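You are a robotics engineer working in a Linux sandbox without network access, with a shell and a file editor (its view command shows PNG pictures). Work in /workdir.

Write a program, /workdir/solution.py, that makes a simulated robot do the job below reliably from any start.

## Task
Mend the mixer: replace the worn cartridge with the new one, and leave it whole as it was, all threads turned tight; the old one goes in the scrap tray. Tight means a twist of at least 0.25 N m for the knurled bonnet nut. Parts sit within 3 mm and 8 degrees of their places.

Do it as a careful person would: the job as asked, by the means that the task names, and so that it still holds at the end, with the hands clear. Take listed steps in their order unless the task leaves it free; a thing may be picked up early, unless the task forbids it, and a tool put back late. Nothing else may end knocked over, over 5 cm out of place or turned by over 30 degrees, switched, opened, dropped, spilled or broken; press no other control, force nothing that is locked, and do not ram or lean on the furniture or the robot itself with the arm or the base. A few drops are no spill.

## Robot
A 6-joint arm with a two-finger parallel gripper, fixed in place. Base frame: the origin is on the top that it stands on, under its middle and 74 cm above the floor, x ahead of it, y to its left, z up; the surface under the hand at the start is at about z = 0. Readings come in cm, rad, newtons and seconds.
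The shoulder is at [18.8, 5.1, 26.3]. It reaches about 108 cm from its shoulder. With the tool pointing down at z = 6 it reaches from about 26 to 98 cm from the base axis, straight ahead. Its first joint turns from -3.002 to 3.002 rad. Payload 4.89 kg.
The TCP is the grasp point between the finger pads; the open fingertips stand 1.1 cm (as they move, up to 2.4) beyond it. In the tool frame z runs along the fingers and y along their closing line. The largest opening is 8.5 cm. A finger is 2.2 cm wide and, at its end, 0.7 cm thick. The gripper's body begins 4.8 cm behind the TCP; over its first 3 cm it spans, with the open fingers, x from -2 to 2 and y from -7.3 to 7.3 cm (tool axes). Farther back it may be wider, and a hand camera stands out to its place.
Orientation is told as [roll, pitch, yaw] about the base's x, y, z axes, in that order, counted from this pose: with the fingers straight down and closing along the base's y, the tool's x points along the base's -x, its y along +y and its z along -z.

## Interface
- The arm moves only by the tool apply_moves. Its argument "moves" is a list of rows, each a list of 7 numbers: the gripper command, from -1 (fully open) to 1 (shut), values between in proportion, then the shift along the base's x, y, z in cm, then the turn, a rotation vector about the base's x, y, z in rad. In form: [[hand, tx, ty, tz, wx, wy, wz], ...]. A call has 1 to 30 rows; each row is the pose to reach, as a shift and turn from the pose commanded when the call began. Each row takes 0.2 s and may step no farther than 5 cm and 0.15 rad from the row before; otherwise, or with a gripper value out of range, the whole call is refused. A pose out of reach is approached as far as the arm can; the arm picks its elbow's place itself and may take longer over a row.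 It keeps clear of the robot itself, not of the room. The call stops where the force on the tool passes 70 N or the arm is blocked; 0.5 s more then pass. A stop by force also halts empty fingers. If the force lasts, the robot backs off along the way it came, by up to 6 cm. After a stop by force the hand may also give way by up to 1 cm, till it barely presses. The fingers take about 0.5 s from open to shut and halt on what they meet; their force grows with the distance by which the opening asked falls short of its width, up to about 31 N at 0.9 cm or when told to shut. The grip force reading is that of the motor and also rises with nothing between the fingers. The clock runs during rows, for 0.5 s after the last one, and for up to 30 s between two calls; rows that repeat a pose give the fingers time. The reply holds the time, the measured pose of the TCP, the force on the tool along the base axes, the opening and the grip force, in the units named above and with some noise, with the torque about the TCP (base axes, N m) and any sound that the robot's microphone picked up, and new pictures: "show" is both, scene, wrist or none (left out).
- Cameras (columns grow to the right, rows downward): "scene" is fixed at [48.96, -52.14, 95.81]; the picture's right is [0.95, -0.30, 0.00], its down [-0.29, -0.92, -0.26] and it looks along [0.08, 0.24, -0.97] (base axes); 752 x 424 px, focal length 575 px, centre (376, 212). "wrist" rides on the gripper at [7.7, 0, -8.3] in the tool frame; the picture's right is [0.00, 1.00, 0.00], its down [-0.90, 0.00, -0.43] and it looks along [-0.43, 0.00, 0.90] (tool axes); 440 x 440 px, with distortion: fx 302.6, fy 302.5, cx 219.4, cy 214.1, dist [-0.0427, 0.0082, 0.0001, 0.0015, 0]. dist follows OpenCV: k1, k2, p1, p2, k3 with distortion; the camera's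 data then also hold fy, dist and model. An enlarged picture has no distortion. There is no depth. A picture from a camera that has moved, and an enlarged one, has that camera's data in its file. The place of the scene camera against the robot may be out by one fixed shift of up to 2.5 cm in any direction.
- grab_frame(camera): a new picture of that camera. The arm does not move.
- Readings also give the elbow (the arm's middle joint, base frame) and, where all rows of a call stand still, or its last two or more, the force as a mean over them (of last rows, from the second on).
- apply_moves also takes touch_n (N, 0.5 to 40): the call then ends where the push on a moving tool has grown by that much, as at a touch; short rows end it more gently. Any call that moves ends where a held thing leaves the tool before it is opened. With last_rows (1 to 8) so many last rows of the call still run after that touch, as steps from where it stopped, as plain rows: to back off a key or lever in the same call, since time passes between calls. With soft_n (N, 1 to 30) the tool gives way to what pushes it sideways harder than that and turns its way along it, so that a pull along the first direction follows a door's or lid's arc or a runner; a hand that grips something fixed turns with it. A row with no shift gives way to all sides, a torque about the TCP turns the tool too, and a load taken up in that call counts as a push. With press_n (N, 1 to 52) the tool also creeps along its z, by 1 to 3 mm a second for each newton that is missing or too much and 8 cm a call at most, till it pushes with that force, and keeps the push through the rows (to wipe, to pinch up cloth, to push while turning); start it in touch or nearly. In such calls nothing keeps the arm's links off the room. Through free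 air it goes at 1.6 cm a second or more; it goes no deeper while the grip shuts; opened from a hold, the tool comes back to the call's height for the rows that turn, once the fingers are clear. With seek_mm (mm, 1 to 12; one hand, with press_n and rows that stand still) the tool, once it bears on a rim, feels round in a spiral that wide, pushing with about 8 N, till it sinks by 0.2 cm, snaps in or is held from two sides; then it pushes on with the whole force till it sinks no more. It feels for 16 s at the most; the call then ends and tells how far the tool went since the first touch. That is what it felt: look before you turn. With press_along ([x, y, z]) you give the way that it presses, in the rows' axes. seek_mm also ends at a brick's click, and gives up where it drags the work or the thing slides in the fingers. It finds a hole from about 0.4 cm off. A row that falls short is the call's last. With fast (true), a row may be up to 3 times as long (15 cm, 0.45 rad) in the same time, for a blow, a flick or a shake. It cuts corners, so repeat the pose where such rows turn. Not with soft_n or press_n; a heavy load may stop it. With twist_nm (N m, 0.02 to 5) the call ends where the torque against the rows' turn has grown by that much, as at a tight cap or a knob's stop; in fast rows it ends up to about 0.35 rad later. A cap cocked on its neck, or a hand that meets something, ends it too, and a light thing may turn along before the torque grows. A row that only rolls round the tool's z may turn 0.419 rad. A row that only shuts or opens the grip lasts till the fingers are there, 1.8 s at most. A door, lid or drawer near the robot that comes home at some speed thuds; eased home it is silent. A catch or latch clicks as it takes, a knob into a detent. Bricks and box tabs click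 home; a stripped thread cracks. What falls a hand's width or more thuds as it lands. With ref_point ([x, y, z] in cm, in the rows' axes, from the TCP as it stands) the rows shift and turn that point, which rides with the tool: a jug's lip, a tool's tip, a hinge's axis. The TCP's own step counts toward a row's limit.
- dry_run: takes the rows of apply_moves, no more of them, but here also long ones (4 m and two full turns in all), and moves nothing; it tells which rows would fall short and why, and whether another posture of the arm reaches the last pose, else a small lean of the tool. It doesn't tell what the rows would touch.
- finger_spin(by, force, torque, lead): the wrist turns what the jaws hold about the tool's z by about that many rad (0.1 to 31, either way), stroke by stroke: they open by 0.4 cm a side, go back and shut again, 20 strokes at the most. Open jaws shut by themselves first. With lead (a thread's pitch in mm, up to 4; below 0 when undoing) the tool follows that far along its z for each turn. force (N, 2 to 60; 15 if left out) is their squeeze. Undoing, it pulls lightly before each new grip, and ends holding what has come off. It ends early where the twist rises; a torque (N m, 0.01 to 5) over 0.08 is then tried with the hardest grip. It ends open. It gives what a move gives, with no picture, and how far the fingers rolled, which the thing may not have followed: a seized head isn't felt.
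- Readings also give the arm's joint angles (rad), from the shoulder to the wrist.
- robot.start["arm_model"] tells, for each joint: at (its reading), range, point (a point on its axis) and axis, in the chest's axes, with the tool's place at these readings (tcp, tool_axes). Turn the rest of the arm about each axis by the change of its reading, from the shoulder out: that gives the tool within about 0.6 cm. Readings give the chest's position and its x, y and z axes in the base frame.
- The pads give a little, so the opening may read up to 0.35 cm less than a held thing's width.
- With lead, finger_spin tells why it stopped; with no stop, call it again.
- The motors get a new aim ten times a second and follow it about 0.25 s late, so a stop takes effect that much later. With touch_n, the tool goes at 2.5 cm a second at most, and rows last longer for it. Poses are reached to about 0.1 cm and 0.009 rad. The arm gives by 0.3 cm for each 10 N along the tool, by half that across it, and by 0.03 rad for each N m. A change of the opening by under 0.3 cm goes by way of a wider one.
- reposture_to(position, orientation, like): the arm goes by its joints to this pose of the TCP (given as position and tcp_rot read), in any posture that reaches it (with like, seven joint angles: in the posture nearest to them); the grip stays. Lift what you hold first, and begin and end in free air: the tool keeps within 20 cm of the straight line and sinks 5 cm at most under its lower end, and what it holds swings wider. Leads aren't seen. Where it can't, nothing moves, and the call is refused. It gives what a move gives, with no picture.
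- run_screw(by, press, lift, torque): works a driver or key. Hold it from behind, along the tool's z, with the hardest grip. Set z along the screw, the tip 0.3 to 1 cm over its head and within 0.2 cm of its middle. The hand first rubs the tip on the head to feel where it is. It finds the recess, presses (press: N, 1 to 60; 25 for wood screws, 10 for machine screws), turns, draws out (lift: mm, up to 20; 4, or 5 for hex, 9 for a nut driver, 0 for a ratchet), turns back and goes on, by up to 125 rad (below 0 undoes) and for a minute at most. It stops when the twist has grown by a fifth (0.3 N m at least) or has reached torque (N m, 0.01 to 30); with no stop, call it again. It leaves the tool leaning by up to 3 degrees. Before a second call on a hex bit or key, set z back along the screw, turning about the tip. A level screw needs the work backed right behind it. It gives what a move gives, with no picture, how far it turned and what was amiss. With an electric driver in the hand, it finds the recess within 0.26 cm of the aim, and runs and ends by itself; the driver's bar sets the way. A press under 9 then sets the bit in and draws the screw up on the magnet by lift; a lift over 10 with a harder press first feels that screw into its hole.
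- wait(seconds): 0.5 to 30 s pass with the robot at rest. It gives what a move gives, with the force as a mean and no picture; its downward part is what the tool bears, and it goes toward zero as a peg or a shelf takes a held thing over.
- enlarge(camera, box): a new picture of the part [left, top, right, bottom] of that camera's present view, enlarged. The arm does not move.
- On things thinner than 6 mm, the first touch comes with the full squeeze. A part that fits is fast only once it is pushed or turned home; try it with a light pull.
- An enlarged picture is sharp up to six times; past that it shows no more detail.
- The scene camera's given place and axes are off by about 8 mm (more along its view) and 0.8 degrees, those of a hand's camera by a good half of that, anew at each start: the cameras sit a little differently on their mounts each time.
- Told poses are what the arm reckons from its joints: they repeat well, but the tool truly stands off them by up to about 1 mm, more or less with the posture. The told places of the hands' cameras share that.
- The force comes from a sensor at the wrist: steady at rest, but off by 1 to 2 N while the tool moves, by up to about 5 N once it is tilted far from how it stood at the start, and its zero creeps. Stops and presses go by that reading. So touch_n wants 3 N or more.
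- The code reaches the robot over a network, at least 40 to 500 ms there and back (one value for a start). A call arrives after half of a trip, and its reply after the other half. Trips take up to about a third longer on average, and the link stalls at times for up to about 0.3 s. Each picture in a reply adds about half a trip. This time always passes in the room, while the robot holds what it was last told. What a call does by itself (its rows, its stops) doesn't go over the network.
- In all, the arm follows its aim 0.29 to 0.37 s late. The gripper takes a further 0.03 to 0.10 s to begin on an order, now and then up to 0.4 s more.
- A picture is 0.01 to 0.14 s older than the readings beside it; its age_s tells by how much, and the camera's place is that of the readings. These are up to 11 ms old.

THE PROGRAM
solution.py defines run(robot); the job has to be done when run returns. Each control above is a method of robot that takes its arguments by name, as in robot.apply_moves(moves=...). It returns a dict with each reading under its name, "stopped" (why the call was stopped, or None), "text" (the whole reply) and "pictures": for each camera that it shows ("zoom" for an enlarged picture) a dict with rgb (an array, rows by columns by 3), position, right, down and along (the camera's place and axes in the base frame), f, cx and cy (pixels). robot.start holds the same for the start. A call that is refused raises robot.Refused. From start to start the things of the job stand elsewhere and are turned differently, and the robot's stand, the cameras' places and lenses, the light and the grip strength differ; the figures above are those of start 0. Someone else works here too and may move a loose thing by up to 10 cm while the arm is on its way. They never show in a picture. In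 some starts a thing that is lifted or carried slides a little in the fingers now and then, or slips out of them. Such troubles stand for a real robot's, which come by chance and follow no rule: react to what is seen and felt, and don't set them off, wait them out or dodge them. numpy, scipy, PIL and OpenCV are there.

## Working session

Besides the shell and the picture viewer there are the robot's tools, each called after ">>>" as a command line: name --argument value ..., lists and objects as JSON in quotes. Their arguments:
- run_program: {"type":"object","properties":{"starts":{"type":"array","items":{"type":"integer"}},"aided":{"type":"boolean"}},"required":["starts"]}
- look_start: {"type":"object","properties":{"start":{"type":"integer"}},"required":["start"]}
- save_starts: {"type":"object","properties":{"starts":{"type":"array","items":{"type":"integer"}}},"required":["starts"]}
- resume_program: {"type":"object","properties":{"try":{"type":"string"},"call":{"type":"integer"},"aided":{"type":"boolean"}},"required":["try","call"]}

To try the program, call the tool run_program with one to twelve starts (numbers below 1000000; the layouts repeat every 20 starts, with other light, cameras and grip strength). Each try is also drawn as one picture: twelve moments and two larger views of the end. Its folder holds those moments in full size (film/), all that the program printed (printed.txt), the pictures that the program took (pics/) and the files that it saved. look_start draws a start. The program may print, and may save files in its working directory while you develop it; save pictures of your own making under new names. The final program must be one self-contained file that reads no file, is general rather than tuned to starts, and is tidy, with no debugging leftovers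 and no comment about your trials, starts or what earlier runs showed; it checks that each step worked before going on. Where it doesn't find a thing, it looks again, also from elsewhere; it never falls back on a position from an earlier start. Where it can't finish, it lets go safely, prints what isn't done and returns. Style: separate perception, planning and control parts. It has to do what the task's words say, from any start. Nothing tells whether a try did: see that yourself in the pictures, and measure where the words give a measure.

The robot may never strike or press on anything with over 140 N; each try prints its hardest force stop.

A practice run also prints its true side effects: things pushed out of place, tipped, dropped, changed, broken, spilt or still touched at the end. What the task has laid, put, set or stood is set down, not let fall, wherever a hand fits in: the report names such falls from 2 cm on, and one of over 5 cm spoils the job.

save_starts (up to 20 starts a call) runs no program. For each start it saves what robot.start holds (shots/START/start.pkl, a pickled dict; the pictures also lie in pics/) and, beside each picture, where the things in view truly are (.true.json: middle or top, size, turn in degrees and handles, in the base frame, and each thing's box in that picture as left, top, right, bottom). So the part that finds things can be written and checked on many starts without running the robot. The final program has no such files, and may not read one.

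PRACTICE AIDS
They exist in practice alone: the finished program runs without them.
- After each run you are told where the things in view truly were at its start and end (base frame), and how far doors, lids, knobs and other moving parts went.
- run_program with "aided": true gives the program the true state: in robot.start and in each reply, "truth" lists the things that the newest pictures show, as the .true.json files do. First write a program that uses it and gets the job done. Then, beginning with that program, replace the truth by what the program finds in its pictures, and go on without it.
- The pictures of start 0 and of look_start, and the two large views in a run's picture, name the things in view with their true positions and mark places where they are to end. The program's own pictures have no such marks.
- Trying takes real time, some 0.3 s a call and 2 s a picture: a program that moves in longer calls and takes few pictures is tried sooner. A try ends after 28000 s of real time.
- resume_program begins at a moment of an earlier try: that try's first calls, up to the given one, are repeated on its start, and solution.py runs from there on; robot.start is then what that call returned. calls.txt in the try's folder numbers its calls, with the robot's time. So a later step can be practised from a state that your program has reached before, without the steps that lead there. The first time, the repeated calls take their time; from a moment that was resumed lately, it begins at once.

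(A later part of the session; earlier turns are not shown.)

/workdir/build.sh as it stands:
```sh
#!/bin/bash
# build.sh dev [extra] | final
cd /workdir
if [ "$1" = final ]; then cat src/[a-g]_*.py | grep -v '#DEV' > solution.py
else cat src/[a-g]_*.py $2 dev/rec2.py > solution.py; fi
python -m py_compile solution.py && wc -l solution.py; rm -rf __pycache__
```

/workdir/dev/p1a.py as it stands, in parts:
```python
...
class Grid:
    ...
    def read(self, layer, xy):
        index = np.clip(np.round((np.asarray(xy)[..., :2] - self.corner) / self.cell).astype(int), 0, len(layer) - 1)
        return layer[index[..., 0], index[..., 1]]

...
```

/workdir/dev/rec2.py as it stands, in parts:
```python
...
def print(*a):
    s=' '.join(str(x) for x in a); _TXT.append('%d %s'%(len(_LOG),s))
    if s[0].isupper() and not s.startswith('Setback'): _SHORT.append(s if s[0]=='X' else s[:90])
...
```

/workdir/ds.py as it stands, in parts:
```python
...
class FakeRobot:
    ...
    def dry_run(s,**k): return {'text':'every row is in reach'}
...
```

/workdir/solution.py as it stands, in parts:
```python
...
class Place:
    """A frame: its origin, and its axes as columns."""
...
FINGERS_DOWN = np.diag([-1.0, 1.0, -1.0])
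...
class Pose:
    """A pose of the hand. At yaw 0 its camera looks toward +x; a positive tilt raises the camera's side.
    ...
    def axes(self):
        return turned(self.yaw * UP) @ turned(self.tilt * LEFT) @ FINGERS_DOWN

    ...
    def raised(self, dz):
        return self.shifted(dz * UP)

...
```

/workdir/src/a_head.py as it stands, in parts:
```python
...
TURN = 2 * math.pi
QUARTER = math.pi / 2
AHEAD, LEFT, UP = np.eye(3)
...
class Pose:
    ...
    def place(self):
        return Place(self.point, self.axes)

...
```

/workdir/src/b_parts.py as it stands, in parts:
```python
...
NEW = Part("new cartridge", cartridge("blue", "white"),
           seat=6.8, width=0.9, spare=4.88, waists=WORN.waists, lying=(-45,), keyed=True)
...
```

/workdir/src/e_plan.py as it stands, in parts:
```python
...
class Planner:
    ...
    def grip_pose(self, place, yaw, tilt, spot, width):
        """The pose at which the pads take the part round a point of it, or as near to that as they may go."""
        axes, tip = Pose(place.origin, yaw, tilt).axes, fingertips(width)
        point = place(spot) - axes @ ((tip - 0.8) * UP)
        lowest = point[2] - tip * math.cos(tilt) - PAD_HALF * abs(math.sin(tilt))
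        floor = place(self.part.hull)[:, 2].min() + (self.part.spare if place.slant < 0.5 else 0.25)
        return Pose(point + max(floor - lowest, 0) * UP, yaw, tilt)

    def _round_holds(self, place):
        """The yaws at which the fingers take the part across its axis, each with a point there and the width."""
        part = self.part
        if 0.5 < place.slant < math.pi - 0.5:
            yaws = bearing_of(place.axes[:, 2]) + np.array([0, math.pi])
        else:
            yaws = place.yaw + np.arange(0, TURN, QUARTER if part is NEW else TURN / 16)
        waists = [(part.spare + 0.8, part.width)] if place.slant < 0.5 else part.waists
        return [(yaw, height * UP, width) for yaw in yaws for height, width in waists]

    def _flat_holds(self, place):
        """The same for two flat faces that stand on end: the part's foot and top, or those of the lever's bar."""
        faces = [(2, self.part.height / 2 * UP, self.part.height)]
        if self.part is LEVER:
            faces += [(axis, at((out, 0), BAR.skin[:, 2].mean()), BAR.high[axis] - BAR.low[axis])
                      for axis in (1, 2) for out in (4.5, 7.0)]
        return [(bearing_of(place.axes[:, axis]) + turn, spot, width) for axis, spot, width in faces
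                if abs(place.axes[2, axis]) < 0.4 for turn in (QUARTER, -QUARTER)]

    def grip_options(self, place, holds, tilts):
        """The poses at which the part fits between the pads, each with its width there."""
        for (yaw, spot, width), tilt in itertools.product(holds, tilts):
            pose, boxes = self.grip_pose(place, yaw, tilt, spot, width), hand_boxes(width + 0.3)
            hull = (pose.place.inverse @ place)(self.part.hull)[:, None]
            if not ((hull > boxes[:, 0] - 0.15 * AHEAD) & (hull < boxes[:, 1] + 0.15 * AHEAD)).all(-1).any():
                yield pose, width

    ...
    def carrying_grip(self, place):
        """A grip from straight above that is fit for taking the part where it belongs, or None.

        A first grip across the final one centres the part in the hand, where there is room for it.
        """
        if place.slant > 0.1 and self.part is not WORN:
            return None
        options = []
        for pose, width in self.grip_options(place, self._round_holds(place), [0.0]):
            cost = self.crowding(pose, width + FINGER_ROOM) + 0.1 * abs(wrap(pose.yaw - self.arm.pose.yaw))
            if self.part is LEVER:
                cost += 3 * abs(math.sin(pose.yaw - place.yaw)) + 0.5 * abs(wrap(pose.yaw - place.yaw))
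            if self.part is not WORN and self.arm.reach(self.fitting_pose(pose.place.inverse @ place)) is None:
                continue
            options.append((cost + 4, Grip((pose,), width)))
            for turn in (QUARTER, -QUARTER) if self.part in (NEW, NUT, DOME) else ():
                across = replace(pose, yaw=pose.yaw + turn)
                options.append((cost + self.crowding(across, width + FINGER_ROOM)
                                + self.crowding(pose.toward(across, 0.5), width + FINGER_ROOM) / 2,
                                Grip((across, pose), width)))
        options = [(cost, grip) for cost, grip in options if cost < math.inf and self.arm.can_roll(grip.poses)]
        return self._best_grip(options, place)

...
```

```bash
cd /workdir && sed -n 28,215p src/e_plan.py
```

```text
            points.append(moved(point))
            directions.append(moved.axes @ direction)
            moved = moved.swung(angle * directions[-1], points[-1])
        return moved @ self.tool, np.array(points), np.array(directions)

    def solve(self, joints, pose):
        """The joint angles near the given ones that reach the pose, or None."""
        for _ in range(15):
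            tool, points, directions = self.forward(joints)
            miss = np.r_[pose.point - tool.origin, 30 * cv2.Rodrigues(pose.axes @ tool.axes.T)[0].ravel()]
            if np.abs(miss).max() < 0.05:
                return joints
            jacobian = np.vstack([np.cross(directions, tool.origin - points).T, 30 * directions.T])
            step = np.linalg.solve(jacobian.T @ jacobian + 0.1 * np.eye(len(joints)), jacobian.T @ miss)
            joints = joints + step * min(1.0, 0.5 / np.abs(step).max())
        return None

    def follow(self, joints, start, end):
        """The joint angles after a straight move between two poses, or None if it passes a limit."""
        steps = math.ceil(max(np.linalg.norm(end.point - start.point) / 8,
                              abs(end.yaw - start.yaw) / 0.8, abs(end.tilt - start.tilt) / 0.2, 1))
        movable = self.limits[:, 1] > self.limits[:, 0]
        for k in range(steps):
            joints = self.solve(joints, start.toward(end, (k + 1) / steps))
            if joints is None:
                return None
            room = np.minimum(joints - self.limits[:, 0], self.limits[:, 1] - joints)[movable].min()
            if room < (0.12 if k == steps - 1 else 0.03):
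                return None
        return joints

    def reach(self, joints, start, end):
        """The end pose, wound the shortest way that the wrist allows, with its joint angles; or None."""
        nearest = end.wound_near(start.yaw)
        for pose in (nearest, replace(end, yaw=nearest.yaw - math.copysign(TURN, nearest.yaw - start.yaw))):
            reached = self.follow(joints, start, pose)
            if reached is not None:
                return pose, reached
        return None


def hand_boxes(opening):
    """Boxes in the tool frame that hold the pads, the fingers' links, the gripper, the camera and the wrist."""
    tip, gap = fingertips(opening), opening / 2
    fingers = np.array([[(-PAD_HALF, gap, tip - 3.8), (PAD_HALF, gap + 0.8, tip)],
                        [(-1.4, gap + 0.7, -4.8), (1.4, gap + 3.1, tip - 2.0)]])
    body = [[(-2, -7.3, -7.8), (2, 7.3, -4.8)], [(-4, -6.5, -11), (4, 6.5, -7.8)],
            [(3, -2.4, -12.5), (10, 2.4, -7.2)], [(-4.6, -4.6, -29), (4.6, 4.6, -11)]]
    return np.vstack([fingers, np.sort(fingers * [1, -1, 1], axis=1), body])


@functools.lru_cache(maxsize=None)
def hand_points(opening):
    """Points on the faces of those boxes."""
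    points = []
    for low, high in hand_boxes(opening):
        filled = np.array(list(itertools.product(*(np.linspace(a, b, math.ceil((b - a) / 1.3) + 1)
                                                   for a, b in zip(low, high)))))
        points.append(filled[((filled == low) | (filled == high)).any(1)])
    return np.vstack(points)


def widened(heights, cells):
    return cv2.dilate(heights, cv2.getStructuringElement(cv2.MORPH_ELLIPSE, (2 * cells + 1, 2 * cells + 1)))


class Bench:
    """What is known of the bench: where the job's things are, and how high anything else may reach."""

    def __init__(self, mixer):
        self.mixer, self.tray = mixer, None
        self.places = {part: self.seat(part) for part in (LEVER, DOME, NUT, WORN)}
        self.grid = Grid(mixer.origin, 50, 0.5)
        self.shunned = np.zeros(self.grid.xy.shape[:2], bool)       # spots that turned out to be unfit
        self.tried = []                                             # poses at which the hand did not get a part
        self.headroom = 0.0                                         # grows whenever the hand meets something
        along, across = np.moveaxis(self._local(mixer), -1, 0)
        self.fixed = np.maximum.reduce([
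            2 * PLATE_TOP * (np.abs(self._local(mixer)) < PLATE_HALF).all(-1),
            SPOUT_TOP * ((along > 0) & (along < SPOUT_REACH) & (np.abs(across) < SPOUT_HALF)),
            BODY_TOP * (self.grid.distance(mixer.origin) < BODY_RADIUS)]).astype(np.float32)
        self.other = np.where(widened(self.fixed, 3) > 0, 0, TALLEST).astype(np.float32)

    def _local(self, place):
        return (self.grid.xy - place.origin[:2]) @ place.axes[:2, :2]

    def _part_heights(self, part):
        heights, points = np.zeros_like(self.fixed), self.places[part](part.hull)
        np.maximum.at(heights, self.grid.index(points), points[:, 2])
        return heights

    def _tray_heights(self):
        inside = 1 - np.linalg.norm(np.maximum(np.abs(self._local(self.tray)) - TRAY_HALF + 1, 0), axis=-1)
        return np.select([inside > 0.4, inside > -0.2], [TRAY_FLOOR - 0.3, TRAY_TOP], 0).astype(np.float32)

    def seat(self, part):
        return self.mixer.shifted(part.seat * UP)

    def on_mixer(self, place, within=BODY_RADIUS):
        return apart(place.origin, self.mixer.origin) < within and place.origin[2] > WORN.seat - 1

    def under_spout(self, points):
        along, across, z = self.mixer.inverse(points).T
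        return ((along > 0) & (along < SPOUT_REACH) & (np.abs(across) < SPOUT_HALF + 0.2) & (z < SPOUT_TOP - 2)).any()

    def in_tray(self, part):
        points = self.tray.inverse(self.places[part](part.hull))
        return (np.abs(points[:, :2]) < TRAY_HALF).all() and points[:, 2].min() < TRAY_FLOOR + 0.8

    def note(self, part, place):
        self.places[part] = place
        self.other[widened(self._part_heights(part), 4) > 0] = 0

    def note_tray(self, place):
        self.tray = place
        self.other[widened(self._tray_heights(), 4) > 0] = 0

    def carve(self, view):
        """Lowers the map wherever the view sees the bare bench through it."""
        green = cv2.medianBlur(view.colour("bench"), 5)
        for z in np.arange(0, TALLEST, 1.5):
            self.other[(self.other > z) & (sample(green, self.grid.pixels(view, z)) > 0.7)] = z
        self.other = cv2.morphologyEx(self.other, cv2.MORPH_OPEN, np.ones((3, 3)))

    def known(self, without):
        """The heights of the mixer, the tray and the parts but one."""
        layers = [self.fixed] + [self._part_heights(part) for part in self.places if part is not without]
        return np.maximum.reduce(layers + ([self._tray_heights()] if self.tray else []))

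    def beyond(self):
        """How far each cell is from the stretch of bench that has been seen round the mixer."""
        labels = ndimage.label(ndimage.binary_opening(self.other == 0, iterations=2))[0]
        return ndimage.distance_transform_edt(labels != labels[self.grid.index(self.mixer.origin)]) * self.grid.cell

    def ruled_out(self):
        """The cells where no missing part is sought: off the bench, on the mixer's top and on the known parts."""
        taken = (self.grid.distance(self.mixer.origin) < BODY_RADIUS + 1) | (self.beyond() > 4)
        for part in self.places:
            if not self.on_mixer(self.places[part]):
                taken |= widened(self._part_heights(part), 2) > 0
        return taken


@dataclass(frozen=True)
class Grip:
    """A way to take a part: the poses at which the fingers shut in turn, and the tilt at which to put it down."""
    poses: tuple
    width: float
    room: float = FINGER_ROOM
    tilt_after: float = 0.0


class Planner:
    """Chooses poses for dealing with one part, for the bench and the arm as they are now.

    `held` is the part's place in the tool frame while it is in the fingers.
    """

    def __init__(self, bench, arm, part, held):
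        self.bench, self.arm, self.part, self.held = bench, arm, part, held
        self.known = bench.known(without=part)
        self.solid, self.doubtful = widened(self.known, 1), widened(bench.other, 1)
        self.close = widened(np.maximum(self.known, bench.other), 4)
        self.under_wrist = widened(np.maximum(self.known, 0.6 * bench.other), 11)

    def crowding(self, pose, opening, held=None, snug=False):
        """How much the hand is hemmed in at the pose.

        It is infinite if the hand or what it holds meets a known thing or, unless a snug fit will do, nearly does so.
        """
        points = pose.place(hand_points(opening))
        if held is not None:
            points = np.vstack([points, (pose.place @ held)(self.part.hull) + 0.3 * UP])
        index = self.bench.grid.index(points)
        meets, grazes, doubtful, close = (math.sqrt((points[:, 2] < heights[index]).sum())
                                          for heights in (self.known, self.solid, self.doubtful, self.close))
        if meets or (grazes and not snug):
            return math.inf
        return 25 * grazes + 1.5 * doubtful + 0.2 * close + 8 * sum(map(pose.resembles, self.bench.tried))

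    def snags(self, hull, shift):
        """How many points of the part run into a known thing as it slides; there is room under the spout."""
        points = hull[::3] + np.linspace(0, shift, 10)[:, None]
        index = self.bench.grid.index(points)
        spout = self.bench.mixer(np.vstack([np.linspace(*ends, 12) for ends in itertools.pairwise(SPOUT_AXIS)]))
        inside = np.where(np.isclose(self.known[index], SPOUT_TOP),
                          (spatial.cKDTree(spout).query(points)[0] < SPOUT_HALF) & (points[..., 2] > SPOUT_BOTTOM),
                          points[..., 2] + 0.7 < self.known[index]).sum(1)
```

```bash
cd /workdir && sed -n 420,620p src/g_job.py; cat dev/res.py; cat mkres.py; cat runs/051_start323/printed.txt; ls runs/051_start323; tail -5 runs/051_start323/calls.txt
```

```text
        place = self.scout.on_mixer(part)
        if place is not None:
            self.bench.note(part, place)
        seat, place = self.bench.seat(part), self.bench.places[part]
        turned_by = abs(wrap(place.yaw - seat.yaw)) if part.keyed else 0.0
        if not screwed or place.origin[2] - part.seat > 0.25 or max(turned_by, place.slant) > 0.12:
            raise Setback("it does not sit fast in its seat")

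    def insert(self, part):
        """Lowers the held part onto its seat, feeling round where it catches. Tells whether it got there."""
        goal = self.hand.planner().fitting_pose(self.hand.held).wound_near(self.arm.pose.yaw)
        landing = part.seat + (THREAD_TURNS * THREAD_LEAD if part is NUT else 0.0)
        push = 8 if part in (DOME, LEVER) else 4

        def is_home():
            return self.hand.load.origin[2] < landing + 0.3

        self.hand.move(goal.raised(4.4), step=1.0)
        self.arm.settle()
        for turn, reach_mm in ((0.0, 2), (0.05, 2), (-0.05, 3), (0.0, 4), (0.0, 0)):
            self.hand.try_move(self.arm.pose.at_height(goal.point[2] - 0.6), step=0.15, touch_n=push)
            print("in", part.name, round(self.hand.load.origin[2] - landing, 2), self.arm.sounds)  #DEV
            if is_home() or self.hand.check_load() and is_home():
                return True
            if reach_mm and part.keyed:
                self.hand.move(replace(self.arm.pose.raised(0.1), yaw=goal.yaw + turn))
            if reach_mm:
                self.arm.seek(reach_mm)
        return False

    def _regrip(self, yaw, lift=0.0):
        """Takes the nut afresh at the yaw. Gives the twist that is read while the fingers are off it."""
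        self.arm.fingers(NUT.width + 1.4)
        self.arm.glide(Pose(at(self.bench.mixer.origin, self.arm.pose.point[2] + lift), self.arm.pose.yaw))
        self.arm.roll(yaw)
        zero = self.arm.twist
        self.arm.squeeze(NUT.width)
        return zero

    def _stroke(self, yaw, press=0.0, **options):
        """Turns the nut to the yaw, following the thread. Tells whether it got there."""
        start = self.arm.pose
        rise = (yaw - start.yaw) * THREAD_LEAD / TURN - press
        return self.arm.glide(Pose(at(self.bench.mixer.origin, start.point[2] + rise), yaw), turn=0.12, **options)

    def unscrew(self):
        """Undoes the gripped nut stroke by stroke, till it follows a light pull."""
        for _ in range(7):
            low, high = self.arm.wrist_range()
            self._stroke(high)
            before = self.arm.hand.origin[2]
            self.arm.glide(self.arm.pose.raised(0.35), rest=2)
            print("pull", round(self.arm.hand.origin[2] - before, 2))  #DEV
            if self.arm.hand.origin[2] > before + 0.25:
                return
            self.arm.glide(self.arm.pose.raised(-0.35))
            self._regrip(low)
        self.arm.fingers(NUT.width + FINGER_ROOM)
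        raise Setback("it does not come off")

    def screw_on(self):
        """Runs the nut down and tightens it. Tells whether it then bears the twist that is asked."""
        for _ in range(7):
            low, high = self.arm.wrist_range()
            stopped = not self._stroke(low, press=0.12, twist_nm=self.TIGHT)
            resists = stopped or abs(self.arm.twist) > self.TIGHT / 2
            zero = self._regrip(high, lift=0.0 if stopped else 0.12)
            if resists and self._holds_twist(zero):
                return True
        return False

    def _holds_twist(self, zero):
        """Turns on in small steps till four readings of the twist, since single ones scatter, show it tight."""
        shown = 0
        for _ in range(30):
            self.arm.glide(replace(self.arm.pose, yaw=self.arm.pose.yaw - 0.04), rest=2)
            shown += self.arm.twist - zero > self.TIGHT
            print("twist", round(self.arm.twist - zero, 2), self.arm.sounds)  #DEV
            if shown == 4:
                return True
        return False

    def withdraw(self):
        """Sets down whatever is still held, and takes the hand clear."""
        if self.hand.part is not None:
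            self.park(self.hand.part)
        self.arm.fingers(min(self.arm.width + FINGER_ROOM, FULL_OPENING))
        self.arm.glide(self.arm.pose.at_height(SURVEY_HEIGHT))


STEPS = (("take off the lever", LEVER, Fitter.park),
         ("take off the dome", DOME, Fitter.park),
         ("undo the bonnet nut", NUT, Fitter.park),
         ("put the worn cartridge in the scrap tray", WORN, Fitter.scrap),
         ("fit the new cartridge", NEW, Fitter.fit),
         ("tighten the bonnet nut", NUT, Fitter.fit),
         ("fit the dome", DOME, Fitter.fit),
         ("fit the lever", LEVER, Fitter.fit))


def run(robot):
    arm = Arm(robot)
    eyes = Eyes(robot, arm)
    found = next(filter(None, (study_mixer(arm, eyes, guess) for guess in mixer_guesses(arm, eyes))), None)
    if found is None:
        print("Nothing is done: the mixer is nowhere to be seen.")
        return
    mixer, survey = found
    hand = Hand(arm, eyes, Bench(mixer))
    fitter = Fitter(hand, Scout(hand, survey))
    robot.fitter = fitter  #DEV
    steps = list(STEPS)
    try:
        while steps:
            fitter.bring(*steps[0][1:])
            steps.pop(0)
        print("The mixer is mended.")
    except Trouble as trouble:
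        print(f"Stopped, since {trouble}. Not done: {'; '.join(step[0] for step in steps)}.")
    try:
        fitter.withdraw()
    except (Trouble, Setback, robot.Refused) as trouble:
        print(f"The hand could not be taken clear: {trouble}.")


_RES=[{'pos': [16.36, -40.27, 18.44], 'M': [26.83120858922157, -50.934978934534776, 0.0], 'psi': -2.180354038158352, 'mount': [0.05740089909628595, -0.08370351154838185, -0.8027354268079295, -0.001730293262710751, -0.0005176675710544643, 0.0028106925458287555], 'pl': {'LEVER': ([17.8652078589653, -43.123709724499534, 0.040000000000000036], -4.2062434973063345), 'DOME': ([26.8, -51.0, 8.775], -2.181661564992912), 'NUT': ([26.8, -51.0, 8.85], -2.181661564992912), 'WORN': ([26.780300701089146, -50.98531871379954, 6.835], -2.181661564992912), 'NEW': ([22.90452022959125, -72.20238951822668, 0.0349999999999997], 0.8203047484373349)}, 'step': 0, 'st': {'stopped': None, 'time': 123.6, 'position': [16.36, -40.27, 18.44], 'tcp_rot': [0.0, -0.004, -2.194], 'force': [-0.2, -0.5, -0.4], 'moment': [0.08, -0.04, -0.01], 'width': 8.52, 'finger_force': 0.0, 'joint angles': [-1.646, 0.003, 0.0, 2.299, 2.304, 1.573, 0.548], 'elbow': [6.7, -0.19, 68.81], 'chest position': [-0.01, 0.01, 26.3], 'chest axes': [[1.0, 0.0, 0.0], [0.0, 1.0, 0.0], [0.0, 0.0, 1.0]], 'arm_model': {'at': [-0.92223, 0.1199, 0.0, 1.53467, 1.65422, 1.57045, -0.92276], 'range': [[-2.96706, 2.96706], [-1.65806, 1.95477], [0.0, 0.0], [0.03491, 2.86234], [-1.15192, 4.76475], [-2.96706, 2.96706], [-3.05433, 3.05433]], 'point': [[6.0, 0.0, 0.0], [17.0, 8.34, 0.0], [17.0, 8.34, 0.0], [9.63, -3.63, 42.2], [33.22, -34.76, 38.92], [43.34, -27.09, 38.92], [49.39, -35.05, 28.91]], 'axis': [[0.0, 0.0, 1.0], [0.797, 0.604, 0.0], [0.0, 0.0, 0.0], [0.797, 0.604, 0.0], [-0.797, -0.604, 0.0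], [-0.604, 0.797, 0.0004], [0.0001, 0.0006, -1.0]], 'slides': [False, False, False, False, False, False, False], 'tcp': [49.39, -35.05, 14.71], 'tool_axes': [[-1.0, -0.0006, -0.0001], [-0.0006, 1.0, 0.0006], [0.0001, 0.0006, -1.0]]}, "joints allow a turn about the tool's z of": [2.443, -3.491]}}, {'pos': [51.94, -28.16, 18.42], 'M': [47.91580941961084, -24.115978403280344, 0.0], 'psi': -1.3962830834051811, 'mount': [-0.2157472164786189, 0.08148350978638765, -0.5948031502441735, 0.0038342513521985406, 0.0017790487154861628, 0.007222505798558005], 'pl': {'LEVER': ([31.839376858402314, -28.020548169400087, 0.040000000000000036], -1.3962634015954636), 'DOME': ([41.5, -36.7, -0.025000000000000133], -0.3490658503988659), 'NUT': ([48.0, -44.2, 0.050000000000000044], -0.19198621771937624), 'WORN': ([69.37568925512663, -38.56212691457829, 0.43500000000000005], -1.3962634015954636), 'NEW': ([51.86212691457829, -29.124310744873373, 0.33499999999999996], 0.17453292519943295)}, 'step': 4, 'st': {'stopped': None, 'time': 395.7, 'position': [51.94, -28.16, 18.42], 'tcp_rot': [-0.003, 0.004, 3.14], 'force': [0.0, 0.6, -0.2], 'moment': [-0.11, 0.01, 0.0], 'width': 8.53, 'finger_force': 0.0, 'joint angles': [-0.803, 0.278, 0.0, 1.97, 2.246, 1.566, 2.34], 'elbow': [14.59, -7.89, 67.2], 'chest position': [0.01, -0.01, 26.3], 'chest axes': [[1.0, 0.0, 0.0], [0.0, 1.0, 0.0], [0.0, 0.0, 1.0]], 'arm_model': {'at': [-0.73618, -0.19495, 0.0, 1.8312, 1.63625, 1.57167, -0.73653], 'range': [[-2.96706, 2.96706], [-1.65806, 1.95477], [0.0, 0.0], [0.03491, 2.86234], [-1.15192, 4.76475], [-2.96706, 2.96706], [-3.05433, 3.05433]], 'point': [[6.0, 0.0, 0.0], [15.27, 10.23, 0.0], [15.27, 10.23, 0.0], [0.37, 6.05, 41.7], [29.35, -20.22, 39.14], [37.88, -10.81, 39.14], [45.29, -17.53, 29.14]], 'axis': [[0.0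, 0.0, 1.0], [0.6715, 0.741, 0.0], [0.0, 0.0, 0.0], [0.6715, 0.741, 0.0], [-0.6715, -0.741, 0.0], [-0.741, 0.6715, -0.0001], [-0.0005, -0.0007, -1.0]], 'slides': [False, False, False, False, False, False, False], 'tcp': [45.28, -17.54, 14.94], 'tool_axes': [[-1.0, -0.0002, 0.0005], [-0.0002, 1.0, -0.0007], [-0.0005, -0.0007, -1.0]]}, "joints allow a turn about the tool's z of": [0.698, -5.411]}}, {'pos': [61.14, -24.73, 18.48], 'M': [55.0796300125923, -24.22596210147627, 0.0], 'psi': -1.392414048734434, 'mount': [-0.3555844827381531, -0.24114893271446544, -0.33032542521835445, 0.006441746647623999, 0.004739066223831878, -0.004865644113881926], 'pl': {'LEVER': ([38.43937685840231, -24.92054816940009, 0.040000000000000036], -1.3962634015954636), 'DOME': ([47.6, -36.7, -0.025000000000000133], -0.8726646259971648), 'NUT': ([52.0, -10.2, 0.050000000000000044], 0.5759586531581288), 'WORN': ([59.671129320516656, -25.8547023579885, -0.9650000000000003], 0.4014257279586958), 'NEW': ([63.634576637431365, -15.761410770185622, 0.0349999999999997], -2.8623399732707004)}, 'step': 3, 'st': {'stopped': None, 'time': 511.4, 'position': [61.14, -24.73, 18.48], 'tcp_rot': [0.0, 0.002, -1.499], 'force': [-0.2, 0.3, 0.7], 'moment': [-0.02, -0.01, -0.01], 'width': 8.48, 'finger_force': 0.1, 'joint angles': [-0.646, 0.408, 0.0, 1.775, 2.183, 1.571, 0.853], 'elbow': [19.9, -9.6, 65.29], 'chest position': [0.0, 0.01, 26.3], 'chest axes': [[1.0, 0.0, 0.0], [0.0, 1.0, 0.0], [0.0, 0.0, 1.0]], 'arm_model': {'at': [-0.81804, -0.15935, 0.0, 2.0162, 1.85912, 1.57272, -0.81716], 'range': [[-2.96706, 2.96706], [-1.65806, 1.95477], [0.0, 0.0], [0.03491, 2.86234], [-1.15192, 4.76475], [-2.96706, 2.96706], [-3.05433, 3.05433]], 'point': [[6.0, 0.0, 0.0], [16.07, 9.43, 0.0], [16.07, 9.43, 0.0], [1.9, 5.4, 41.97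], [27.61, -22.05, 30.91], [36.88, -13.37, 30.91], [43.72, -20.7, 20.93]], 'axis': [[0.0, 0.0, 1.0], [0.7299, 0.6836, 0.0], [0.0, 0.0, 0.0], [0.7299, 0.6836, 0.0], [-0.7299, -0.6836, 0.0], [-0.6836, 0.7298, -0.0024], [0.0002, -0.0031, -1.0]], 'slides': [False, False, False, False, False, False, False], 'tcp': [43.72, -20.74, 6.73], 'tool_axes': [[-1.0, 0.0009, -0.0002], [0.0009, 1.0, -0.0031], [0.0002, -0.0031, -1.0]]}, "joints allow a turn about the tool's z of": [2.094, -3.84]}}, {'pos': [44.52, -9.48, 33.01], 'M': [40.886659752069015, -10.06188517631192, 0.0], 'psi': -1.3939640307967924, 'mount': [0.05222144382147614, 0.46273085985902757, 0.20439826304181813, 0.0013381199375602578, 0.0014041758397255735, -0.012116890047149383], 'pl': {'LEVER': ([16.92370972449954, -19.3347921410347, 0.040000000000000036], -2.6354471705114375), 'DOME': ([40.9, -10.0, 8.775], -1.3962634015954636), 'NUT': ([40.9, -10.0, 8.85], -1.7627825445142729), 'WORN': ([62.37568925512663, -24.36212691457829, 0.43500000000000005], -1.3962634015954636), 'NEW': ([40.87568925512663, -10.06212691457829, 6.734999999999999], -1.3962634015954636)}, 'step': 7, 'st': {'stopped': None, 'time': 757.1, 'position': [44.52, -9.48, 33.01], 'tcp_rot': [0.0, -0.003, -3.046], 'force': [-1.0, 1.4, -0.1], 'moment': [-0.23, -0.11, 0.02], 'width': 8.53, 'finger_force': 0.0, 'joint angles': [-0.585, -0.248, 0.0, 2.084, 1.834, 1.573, 2.461], 'elbow': [-2.3, 6.29, 67.5], 'chest position': [-0.0, -0.01, 26.28], 'chest axes': [[1.0, 0.0, 0.0], [0.0, 1.0, 0.0], [0.0, 0.0, 1.0]], 'arm_model': {'at': [-1.29154, -0.26843, 0.0, 1.94255, 1.67429, 1.57062, -1.29085], 'range': [[-2.96706, 2.96706], [-1.65806, 1.95477], [0.0, 0.0], [0.03491, 2.86234], [-1.15192, 4.76475], [-2.96706, 2.96706], [-3.05433, 3.05433]], 'point': [[6.0, 0.0,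 0.0], [19.27, 3.8, 0.0], [19.27, 3.8, 0.0], [3.57, 11.03, 40.98], [14.31, -26.45, 36.94], [26.52, -22.95, 36.94], [29.28, -32.56, 26.94]], 'axis': [[0.0, 0.0, 1.0], [0.9613, 0.2756, 0.0], [0.0, 0.0, 0.0], [0.9613, 0.2756, 0.0], [-0.9613, -0.2756, 0.0], [-0.2756, 0.9613, -0.0002], [0.0002, -0.0002, -1.0]], 'slides': [False, False, False, False, False, False, False], 'tcp': [29.28, -32.57, 12.74], 'tool_axes': [[-1.0, 0.0008, -0.0002], [0.0008, 1.0, -0.0002], [0.0002, -0.0002, -1.0]]}, "joints allow a turn about the tool's z of": [0.524, -5.411]}}]

_run1,_b0,_f0=run,Bench.__init__,Fitter.__init__
def run(robot):
    global STEPS,calibrate,mixer_guesses
    w=robot.wait(seconds=0.5); r=min(_RES,key=lambda r:np.linalg.norm(np.subtract(r['pos'],w['position'])))
    robot.start={**r['st'],**w,'pictures':robot.grab_frame(camera='wrist')['pictures']}; _LOG.clear(); robot._add('start',{},robot.start)
    STEPS=STEPS[r['step']:]; calibrate=lambda *a:(Place.upright(r['M'],r['psi']),np.array(r['mount']))
    mixer_guesses=lambda *a:[np.array(r['M'][:2])]
    def b(self,m):
        _b0(self,m)
        for k,v in r['pl'].items():
            p=globals()[k]; q=Place.upright(*v)
            if not self.on_mixer(q) or p is NEW: self.places[p]=q
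    def f(self,*a):
        _f0(self,*a); self.untouched={s[1] for s in STEPS[1:-4]}
    Bench.__init__,Fitter.__init__=b,f
    _run1(robot)
# harness for resume_program: mkres.py RUN:LINE:STEP ...  (keyed by the hand's position)
from ds import *
import sys
src('a-e'); T=[]
for a in sys.argv[1:]:
    n,i,step=a.split(':'); i=int(i); L=run(n); S=L[0]['state']; pl={}
    for key,name in (('LEVER','lever'),('DOME','dome'),('NUT','bonnet'),('WORN','worn'),('NEW','new cart')):
        t=next((truth(e,name) for e in L[i::-1] if truth(e,name)),None)
        if t:
            p=G[key]; ax=G['turned'](math.radians(t['yaw']-90)*G['UP']); pl[key]=([float(x) for x in np.array(t['centre'])-ax@p.middle],math.radians(t['yaw']-90))
    T.append(dict(pos=L[i]['st']['position'],M=S['M'].tolist(),psi=float(S['psi']),mount=S['mount'].tolist(),pl=pl,step=int(step),st={k:v for k,v in {**L[0]['reply'],**L[i]['st']}.items() if k not in ('pictures','text','truth')})); print(n,L[i]['st']['time'],L[i]['name'])
open('dev/res.py','w').write('\n\n_RES=%r\n'%T+'''
_run1,_b0,_f0=run,Bench.__init__,Fitter.__init__
def run(robot):
    global STEPS,calibrate,mixer_guesses
    w=robot.wait(seconds=0.5); r=min(_RES,key=lambda r:np.linalg.norm(np.subtract(r['pos'],w['position'])))
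    robot.start={**r['st'],**w,'pictures':robot.grab_frame(camera='wrist')['pictures']}; _LOG.clear(); robot._add('start',{},robot.start)
    STEPS=STEPS[r['step']:]; calibrate=lambda *a:(Place.upright(r['M'],r['psi']),np.array(r['mount']))
    mixer_guesses=lambda *a:[np.array(r['M'][:2])]
    def b(self,m):
        _b0(self,m)
        for k,v in r['pl'].items():
            p=globals()[k]; q=Place.upright(*v)
            if not self.on_mixer(q) or p is NEW: self.places[p]=q
    def f(self,*a):
        _f0(self,*a); self.untouched={s[1] for s in STEPS[1:-4]}
    Bench.__init__,Fitter.__init__=b,f
    _run1(robot)
''')
Setback with the dome: it slipped out of the fingers.
Setback with the new cartridge: the fingers shut to 0.0 cm and not to 0.9 cm.
Stopped, since the new cartridge lies where the hand cannot get at it. Not done: fit the new cartridge; tighten the bonnet nut; fit the dome; fit the lever.
calls.txt
film
film.png
pics
printed.txt
solution.py
340 405.6 s dry_run
341 405.7 s dry_run
342 405.8 s dry_run
343 406.9 s apply_moves
344 408.0 s apply_moves
```

View /workdir/runs/051_start323/film.png

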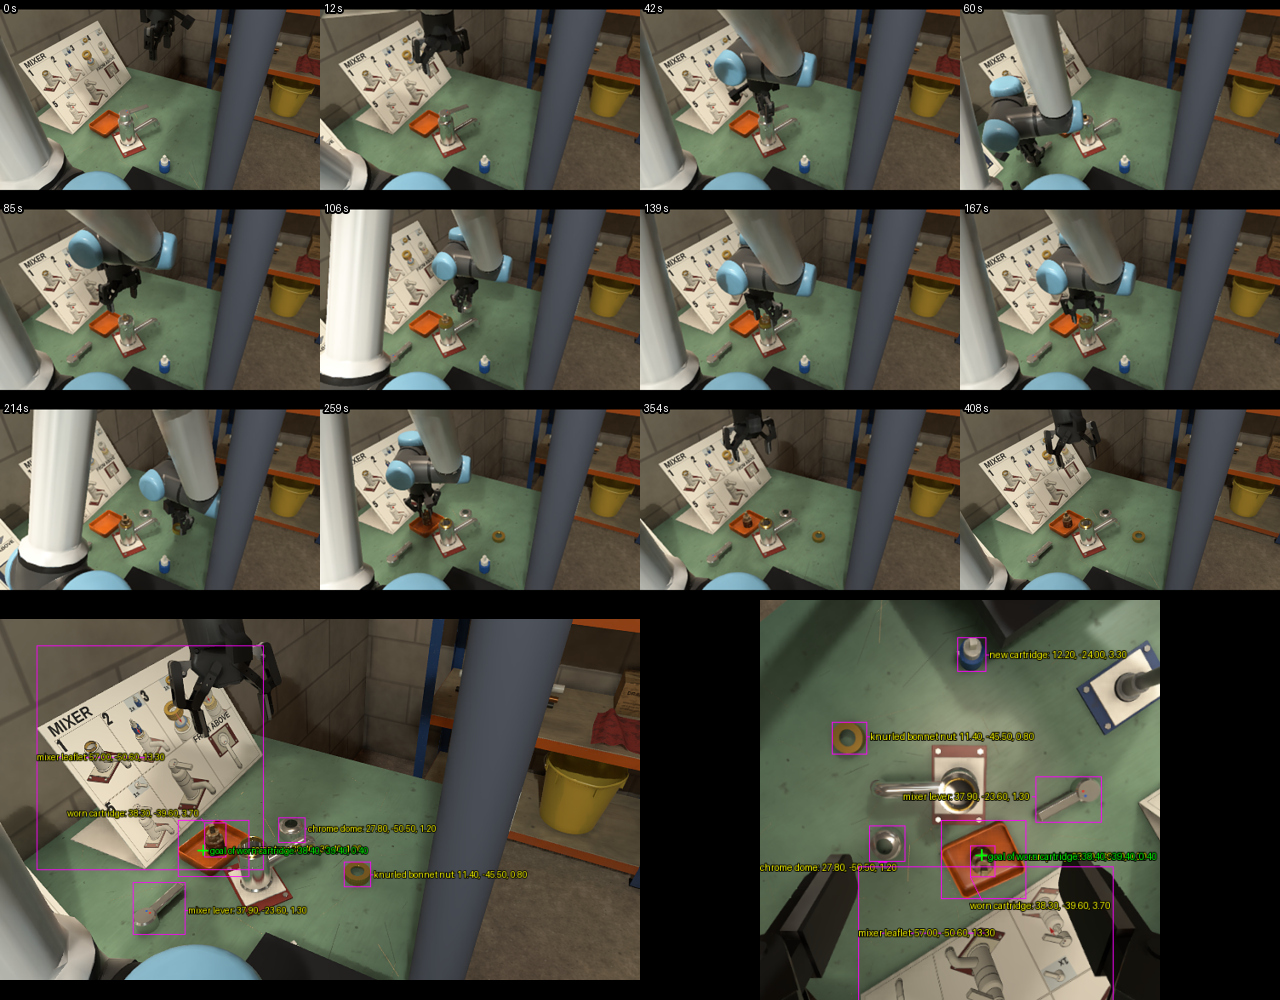

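```bash
cd /workdir && cat > dev/probe.py <<'EOF'


def run(robot):
    w=robot.wait(seconds=0.5); print(w['position'],w['tcp_rot'],w['joint angles'],'arm_model' in robot.start)
    H=Place(np.array(w['position']),Rotation.from_euler('xyz',w['tcp_rot']).as_matrix()@FINGERS_DOWN)
    def row(p): return [-1.0,*map(float,p.point-H.origin),*map(float,Rotation.from_matrix(p.axes@H.axes.T).as_rotvec())]
    for tilt in (-40,-20,0,20,40,60):
        for yaw in range(-180,180,30):
            ps=[Pose(np.array([12.2,-24.0,z]),math.radians(yaw),math.radians(tilt)) for z in (18.5,5.5)]
            print(tilt,yaw,robot.dry_run(moves=[row(p) for p in ps])['text'][:300].replace('\n',' | '))
    for r in (0,1,2,3,4,6):
      for d in ((1,0),(0,-1),(0.7,-0.7)):
        p=Pose(np.array([12.2+r*d[0],-24.0+r*d[1],6.5]),math.radians(-60),0)
        print(r,d,robot.dry_run(moves=[row(p.raised(12)),row(p)])['text'][:300].replace('\n',' | '))
EOF
cat src/[a-g]_*.py dev/probe.py | grep -v '#DEV' > solution.py
```

```text
(no output)
```

>>> resume_program --try "runs/051_start323" --call 201

```text
start 323: the program ran to its end; ended at 364 s after 91 calls; force stops 0; side effects: none; picture: runs/053_start323/film.png
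truly, at the start (base frame, cm): new cartridge middle [10.0, -31.3, 3.3], turned -26.0 degrees; chrome dome middle [26.8, -36.0, 10.0], turned -35.0 degrees; mixer lever middle [24.9, -38.7, 12.8], turned -35.0 degrees; scrap tray top [38.4, -39.4, 0.4], turned 81.0 degrees; scrap tray middle [38.4, -39.4, 1.3], turned 81.0 degrees; mixer leaflet middle [57.0, -50.6, 13.3], turned -89.0 degrees
truly, at the end (base frame, cm): new cartridge middle [12.2, -24.0, 3.3], turned -28.0 degrees; knurled bonnet nut middle [11.4, -45.5, 0.8], turned 45.0 degrees; chrome dome middle [27.8, -50.5, 1.2], turned -95.0 degrees
would meet the robot's body; short by 6.4 cm and 0.0 rad; no clear posture reaches the last pose from here; it does with the tool turned by [0.07, 0.244, 0.0] rad about the base axes)
1 (1, 0) would fall short: row 2 (row 2: the arm would meet the robot's body; short by 6.0 cm and 0.0 rad; no clear posture reaches the last pose from here; it does with the tool turned by [-0.14, 0.227, 0.0] rad about the base axes)
1 (0, -1) would fall short: row 2 (row 2: the arm would meet the robot's body; short by 4.9 cm and 0.0 rad; no clear posture reaches the last pose from here; it does with the tool turned by [0.07, 0.244, 0.0] rad about the base axes)
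1 (0.7, -0.7) would fall short: row 2 (row 2: the arm would meet the robot's body; short by 5.1 cm and 0.0 rad; no clear posture reaches the last pose from here; it does with the tool turned by [-0.14, 0.227, 0.0] rad about the base axes)
2 (1, 0) would fall short: row 2 (row 2: the arm would meet the robot's body; short by 5.5 cm and 0.0 rad; no clear posture reaches the last pose from here; it does with the tool turned by [-0.14, 0.227, 0.0] rad about the base axes)
2 (0, -1) would fall short: row 2 (row 2: the arm would meet the robot's body; short by 2.6 cm and 0.0 rad; no clear posture reaches the last pose from here; it does with the tool turned by [0.07, 0.244, 0.0] rad about the base axes)
2 (0.7, -0.7) would fall short: row 2 (row 2: the arm would meet the robot's body; short by 3.3 cm and 0.0 rad; no clear posture reaches the last pose from here; it does with the tool turned by [0.07, 0.244, 0.0] rad about the base axes)
3 (1, 0) would fall short: row 2 (row 2: the arm would meet the robot's body; short by 5.0 cm and 0.0 rad; no clear posture reaches the last pose from here; it does with the tool turned by [0.07, 0.244, 0.0] rad about the base axes)
3 (0, -1) every row is in reach
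3 (0.7, -0.7) every row is in reach
4 (1, 0) would fall short: row 2 (row 2: the arm would meet the robot's body; short by 4.3 cm and 0.0 rad; no clear posture reaches the last pose from here; it does with the tool turned by [0.07, 0.244, 0.0] rad about the base axes)
4 (0, -1) every row is in reach
4 (0.7, -0.7) every row is in reach
6 (1, 0) would fall short: row 2 (row 2: the arm would meet the robot's body; short by 2.0 cm and 0.0 rad; no clear posture reaches the last pose from here; it does with the tool turned by [0.07, 0.244, 0.0] rad about the base axes)
6 (0, -1) every row is in reach
6 (0.7, -0.7) every row is in reach
```

```bash
cd /workdir && ./build.sh final; head -74 runs/053_start323/printed.txt | sed -e 's/would fall short: //' -e 's/no clear posture reaches the last pose from here/NOPOST/' -e "s/the arm would meet the robot's body/BODY/" -e 's/about the base axes//' | cut -c1-190
```

```text
2037 solution.py
[12.27, -23.86, 18.55] [0.005, -0.004, -2.161] [-1.894, -0.597, 0.0, 2.667, 2.073, 1.566, 0.267] True
-40 -180 row 2 (row 2: BODY; short by 6.5 cm and 0.0 rad; NOPOST)
-40 -150 row 1, 2 (row 1: BODY; short by 0.1 cm and 0.401 rad; NOPOST)
-40 -120 row 1, 2 (row 1: BODY; short by 0.1 cm and 0.489 rad; NOPOST)
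-40 -90 row 1, 2 (row 1: BODY; short by 0.1 cm and 0.681 rad; NOPOST)
-40 -60 row 1, 2 (row 1: BODY; short by 0.1 cm and 1.047 rad; NOPOST)
-40 -30 row 1, 2 (row 1: BODY; short by 0.1 cm and 1.466 rad; NOPOST)
-40 0 row 1, 2 (row 1: BODY; short by 0.1 cm and 1.902 rad; NOPOST)
-40 30 row 1, 2 (row 1: BODY; short by 0.1 cm and 2.339 rad; NOPOST)
-40 60 row 1, 2 (row 1: BODY; short by 0.0 cm and 0.489 rad; NOPOST; it does with the tool turned by [0.209, 0.349, 0.332] rad )
-40 90 every row is in reach
-40 120 row 2 (row 2: BODY; short by 4.7 cm and 0.0 rad; another posture of the arm reaches the last pose)
-40 150 row 2 (row 2: BODY; short by 6.5 cm and 0.0 rad; NOPOST; it does with the tool turned by [-0.052, 0.471, 0.244] rad )
-20 -180 row 2 (row 2: BODY; short by 6.4 cm and 0.0 rad; NOPOST)
-20 -150 row 2 (row 2: BODY; short by 11.4 cm and 0.0 rad; NOPOST)
-20 -120 row 1, 2 (row 1: BODY; short by 0.1 cm and 0.14 rad; NOPOST)
-20 -90 row 1, 2 (row 1: BODY; short by 0.1 cm and 0.349 rad; NOPOST; it does with the tool turned by [0.262, 0.0, 0.0] rad )
-20 -60 row 1, 2 (row 1: BODY; short by 0.1 cm and 0.733 rad; NOPOST; it does with the tool turned by [0.454, 0.262, 0.0] rad )
-20 -30 row 1, 2 (row 1: BODY; short by 0.0 cm and 0.419 rad; NOPOST)
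-20 0 row 2 (row 2: BODY; short by 7.2 cm and 0.0 rad; NOPOST)
-20 30 row 1, 2 (row 1: BODY; short by 0.0 cm and 0.349 rad; NOPOST)
-20 60 row 1, 2 (row 1: BODY; short by 0.0 cm and 0.262 rad; NOPOST)
-20 90 every row is in reach
-20 120 every row is in reach
-20 150 row 2 (row 2: BODY; short by 6.4 cm and 0.0 rad; NOPOST)
0 -180 row 2 (row 2: BODY; short by 7.3 cm and 0.0 rad; NOPOST)
0 -150 row 2 (row 2: BODY; short by 7.3 cm and 0.0 rad; NOPOST)
0 -120 row 2 (row 2: BODY; short by 7.3 cm and 0.0 rad; NOPOST)
0 -90 row 2 (row 2: BODY; short by 7.3 cm and 0.0 rad; another posture of the arm reaches the last pose)
0 -60 row 2 (row 2: BODY; short by 7.3 cm and 0.0 rad; NOPOST; it does with the tool turned by [0.227, 0.14, 0.0] rad )
0 -30 row 2 (row 2: BODY; short by 7.4 cm and 0.0 rad; NOPOST)
0 0 row 2 (row 2: BODY; short by 7.4 cm and 0.0 rad; NOPOST)
0 30 row 2 (row 2: BODY; short by 7.6 cm and 0.0 rad; NOPOST)
0 60 row 1, 2 (row 1: joint 6 at its end (1 is at the shoulder); short by 0.1 cm and 0.262 rad; NOPOST)
0 90 row 2 (row 2: BODY; short by 7.6 cm and 0.0 rad; another posture of the arm reaches the last pose)
0 120 row 2 (row 2: BODY; short by 7.6 cm and 0.0 rad; NOPOST; it does with the tool turned by [0.227, 0.14, 0.0] rad )
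0 150 row 2 (row 2: BODY; short by 7.4 cm and 0.0 rad; NOPOST)
20 -180 row 2 (row 2: BODY; short by 7.0 cm and 0.0 rad; NOPOST)
20 -150 row 1, 2 (row 1: BODY; short by 0.0 cm and 0.14 rad; NOPOST)
20 -120 row 1, 2 (row 1: BODY; short by 0.0 cm and 0.087 rad; NOPOST)
20 -90 every row is in reach
20 -60 row 2 (row 2: BODY; short by 5.1 cm and 0.0 rad; another posture of the arm reaches the last pose)
20 -30 row 2 (row 2: BODY; short by 6.4 cm and 0.0 rad; NOPOST)
20 0 row 2 (row 2: BODY; short by 6.4 cm and 0.0 rad; NOPOST)
20 30 row 2 (row 2: BODY; short by 11.5 cm and 0.0 rad; NOPOST)
20 60 row 1, 2 (row 1: BODY; short by 0.1 cm and 1.902 rad; NOPOST)
20 90 row 1, 2 (row 1: BODY; short by 0.1 cm and 1.222 rad; NOPOST; it does with the tool turned by [0.367, 0.349, -0.122] rad )
20 120 row 1, 2 (row 1: BODY; short by 0.1 cm and 0.803 rad; NOPOST)
20 150 row 1, 2 (row 1: BODY; short by 0.0 cm and 0.349 rad; NOPOST)
40 -180 row 1, 2 (row 1: BODY; short by 0.1 cm and 0.576 rad; NOPOST)
40 -150 row 1, 2 (row 1: BODY; short by 0.1 cm and 0.524 rad; NOPOST)
40 -120 row 1, 2 (row 1: BODY; short by 0.1 cm and 0.436 rad; NOPOST; it does with the tool turned by [0.192, 0.349, 0.332] rad )
40 -90 every row is in reach
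40 -60 row 2 (row 2: BODY; short by 4.7 cm and 0.0 rad; another posture of the arm reaches the last pose)
40 -30 row 2 (row 2: BODY; short by 6.5 cm and 0.0 rad; NOPOST; it does with the tool turned by [-0.052, 0.454, 0.244] rad )
40 0 row 2 (row 2: BODY; short by 6.5 cm and 0.0 rad; NOPOST)
40 30 row 2 (row 2: BODY; short by 13.0 cm and 0.017 rad; NOPOST)
40 60 row 1, 2 (row 1: BODY; short by 0.1 cm and 2.374 rad; NOPOST)
40 90 row 1, 2 (row 1: BODY; short by 0.1 cm and 1.78 rad; NOPOST)
40 120 row 1, 2 (row 1: BODY; short by 0.1 cm and 1.257 rad; NOPOST)
40 150 row 1, 2 (row 1: BODY; short by 0.1 cm and 0.716 rad; NOPOST)
60 -180 row 1, 2 (row 1: BODY; short by 0.1 cm and 0.977 rad; NOPOST)
60 -150 row 1, 2 (row 1: BODY; short by 0.1 cm and 0.855 rad; NOPOST)
60 -120 row 1, 2 (row 1: BODY; short by 0.1 cm and 0.785 rad; NOPOST; it does with the tool turned by [0.227, -0.122, 0.0] rad )
60 -90 every row is in reach
60 -60 row 2 (row 2: BODY; short by 4.2 cm and 0.0 rad; another posture of the arm reaches the last pose)
60 -30 row 2 (row 2: BODY; short by 6.5 cm and 0.0 rad; NOPOST; it does with the tool turned by [0.017, 0.419, 0.314] rad )
60 0 row 2 (row 2: BODY; short by 6.5 cm and 0.0 rad; NOPOST)
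60 30 row 2 (row 2: BODY; short by 11.0 cm and 0.0 rad; NOPOST)
60 60 row 1, 2 (row 1: BODY; short by 0.1 cm and 2.653 rad; NOPOST)
60 90 row 1, 2 (row 1: BODY; short by 0.1 cm and 2.094 rad; NOPOST)
60 120 row 1, 2 (row 1: BODY; short by 0.1 cm and 1.431 rad; NOPOST)
60 150 row 1, 2 (row 1: BODY; short by 0.1 cm and 0.873 rad; NOPOST)
0 (1, 0) row 2 (row 2: BODY; short by 6.4 cm and 0.0 rad; NOPOST; it does with the tool turned by [0.07, 0.244, 0.0] rad )
```

```bash
cd /workdir && cp -r src v/src_051 && python - <<'EOF'
import re
p='src/e_plan.py'; s=open(p).read()
def sub(a,b):
    global s
    assert s.count(a)==1,(a,s.count(a)); s=s.replace(a,b)
sub('''        floor = place(self.part.hull)[:, 2].min() + (self.part.spare if place.slant < 0.5 else 0.25)
        return Pose(point + max(floor - lowest, 0) * UP, yaw, tilt)
''','''        spare = self.part.spare if place.slant < 0.5 and width == self.part.width else 0.25
        return Pose(point + max(place(self.part.hull)[:, 2].min() + spare - lowest, 0) * UP, yaw, tilt)
''')
sub('''            yaws = place.yaw + np.arange(0, TURN, QUARTER if part is NEW else TURN / 16)
        waists = [(part.spare + 0.8, part.width)] if place.slant < 0.5 else part.waists
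''','''            yaws = place.yaw + np.arange(0, TURN, TURN / 16)
        waists = [(part.spare + 0.8, part.width)] if place.slant < 0.5 and part is not NEW else part.waists
''')
sub('''        """The same for two flat faces that stand on end: the part's foot and top, or those of the lever's bar."""
        faces = [(2, self.part.height / 2 * UP, self.part.height)]
''','''        """The same for two flat faces that stand on end: the foot and top, or those of a stem or the lever's bar."""
        faces = [(2, self.part.height / 2 * UP, self.part.height)]
        if self.part is NEW and place.slant < 0.5:
            faces += [(axis, (NEW.spare + 0.8) * UP, NEW.width) for axis in (0, 1)]
''')
sub('''        options = []
        for pose, width in self.grip_options(place, self._round_holds(place), [0.0]):
''','''        holds, options = self._flat_holds(place) if self.part is NEW else self._round_holds(place), []
        for pose, width in self.grip_options(place, holds, [0.0]):
''')
open(p,'w').write(s)
EOF
./build.sh dev; awk 'length>120' src/*.py | grep -v DEV; cat tr.sh; cat cov.py
```

```text
2096 solution.py
#!/bin/bash
for d in "$@"; do echo == $d; grep -vE ' (pull|twist|dry|spot [a-z ]*\[.* e0)' $d/trace.txt | grep -vE '^[0-9]+ (held|mixer|rest) .* c[01]\.[0-9]+ +-?$' | grep -vE ' in [a-z ]+ -?0\.[012]|mixer \[|rest .*UNSURE OFF ([4-9]|[0-9][0-9])\.' | sed 's/  */ /g; s/Setback with the //; s/out of the fingers//' | cut -c1-130 ; done
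# geometric grip coverage near the mixer
import os, time, sys, importlib.util, numpy as np, math, multiprocessing as mp
spec=importlib.util.spec_from_file_location('S','solution.py'); S=importlib.util.module_from_spec(spec); sys.modules['S']=S; spec.loader.exec_module(S)
class Arm:
    pose=S.Pose(np.array([50,0,20.]),0.0); width=8.5
    def reach(self,p): return p,np.zeros(7)
    def can_roll(self,p): return True
S.Planner.within_reach=lambda self,p: p is not None
mixer=S.Place.upright([50,0,0],-1.396)
def valid(part,place):
    p=mixer.inverse(place(part.hull))
    if (np.hypot(p[:,0],p[:,1])<2.5).any(): return False
    A=np.array(S.SPOUT_AXIS,float); pts=np.vstack([np.linspace(A[0],A[1],20),np.linspace(A[1],A[2],8)])
    return np.linalg.norm(p[:,None]-pts,axis=-1).min()>1.0
def one(a):
    name,k,seed=a; part=getattr(S,name); r=np.random.default_rng(seed)
    while True:
        ax=S.turned(r.uniform(0,S.TURN)*S.UP)@part.attitudes()[k][0]
        loc=np.array([r.uniform(-9,17),r.uniform(-9,9),0])
        pl=part.resting(ax,mixer(loc),0.3 if abs(loc[0])<4.2 and abs(loc[1])<6.2 else 0)
        if valid(part,pl): break
    b=S.Bench(mixer); b.other[:]=0
    order=[S.LEVER,S.DOME,S.NUT,S.WORN]
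    for q in order[:order.index(part)+1 if part in order else 4]: del b.places[q]
    b.note(part,pl); P=S.Planner(b,Arm(),part,None)
    t0=time.process_time(); g=P.carrying_grip(pl); kind='carry'
    if g is None: g=P.righting_grip(pl); kind='right'
    if time.process_time()-t0>5: print('slow',name,k,loc,time.process_time()-t0)
    if g is None:
        kind='none'
        q=pl
        for n in range(3):
            t=time.process_time(); w=P.dragging_poses(q); t=time.process_time()-t
            if not w: break
            q=q.shifted((w[1].point-w[0].point)*(1-0.5/np.linalg.norm(w[1].point-w[0].point)))
            ok=P.carrying_grip(q) or P.righting_grip(q)
            if os.environ.get('V'): print('   ',name,k,loc[:2].round(1),'push',(mixer.axes.T@(w[1].point-w[0].point)).round(1),'tilt',w[0].tilt,'relyaw',round(math.degrees(S.wrap(w[0].yaw-math.atan2(*(w[1].point-w[0].point)[1::-1])))),bool(ok),round(t,1))
            if ok: kind='nudge'; break
    loc2=mixer.inverse@pl
    return kind,loc[:2].round(1),round(math.degrees(math.atan2(loc2.axes[1,2],loc2.axes[0,2]) if 0.5<pl.slant<2.5 else loc2.yaw))
if __name__=='__main__':
    N=int(sys.argv[1])
    with mp.Pool() as pool:
        for name in sys.argv[2:] or ('NEW','WORN','NUT','DOME','LEVER'):
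            for k in range(len(getattr(S,name).attitudes())):
                R=pool.map(one,[(name,k,s) for s in range(N)])
                print(name,k,{x:sum(r[0]==x for r in R) for x in ('carry','right','nudge','none')},[(*map(float,r[1]),r[2]) for r in R if r[0]=='none'][:12],flush=True)
```

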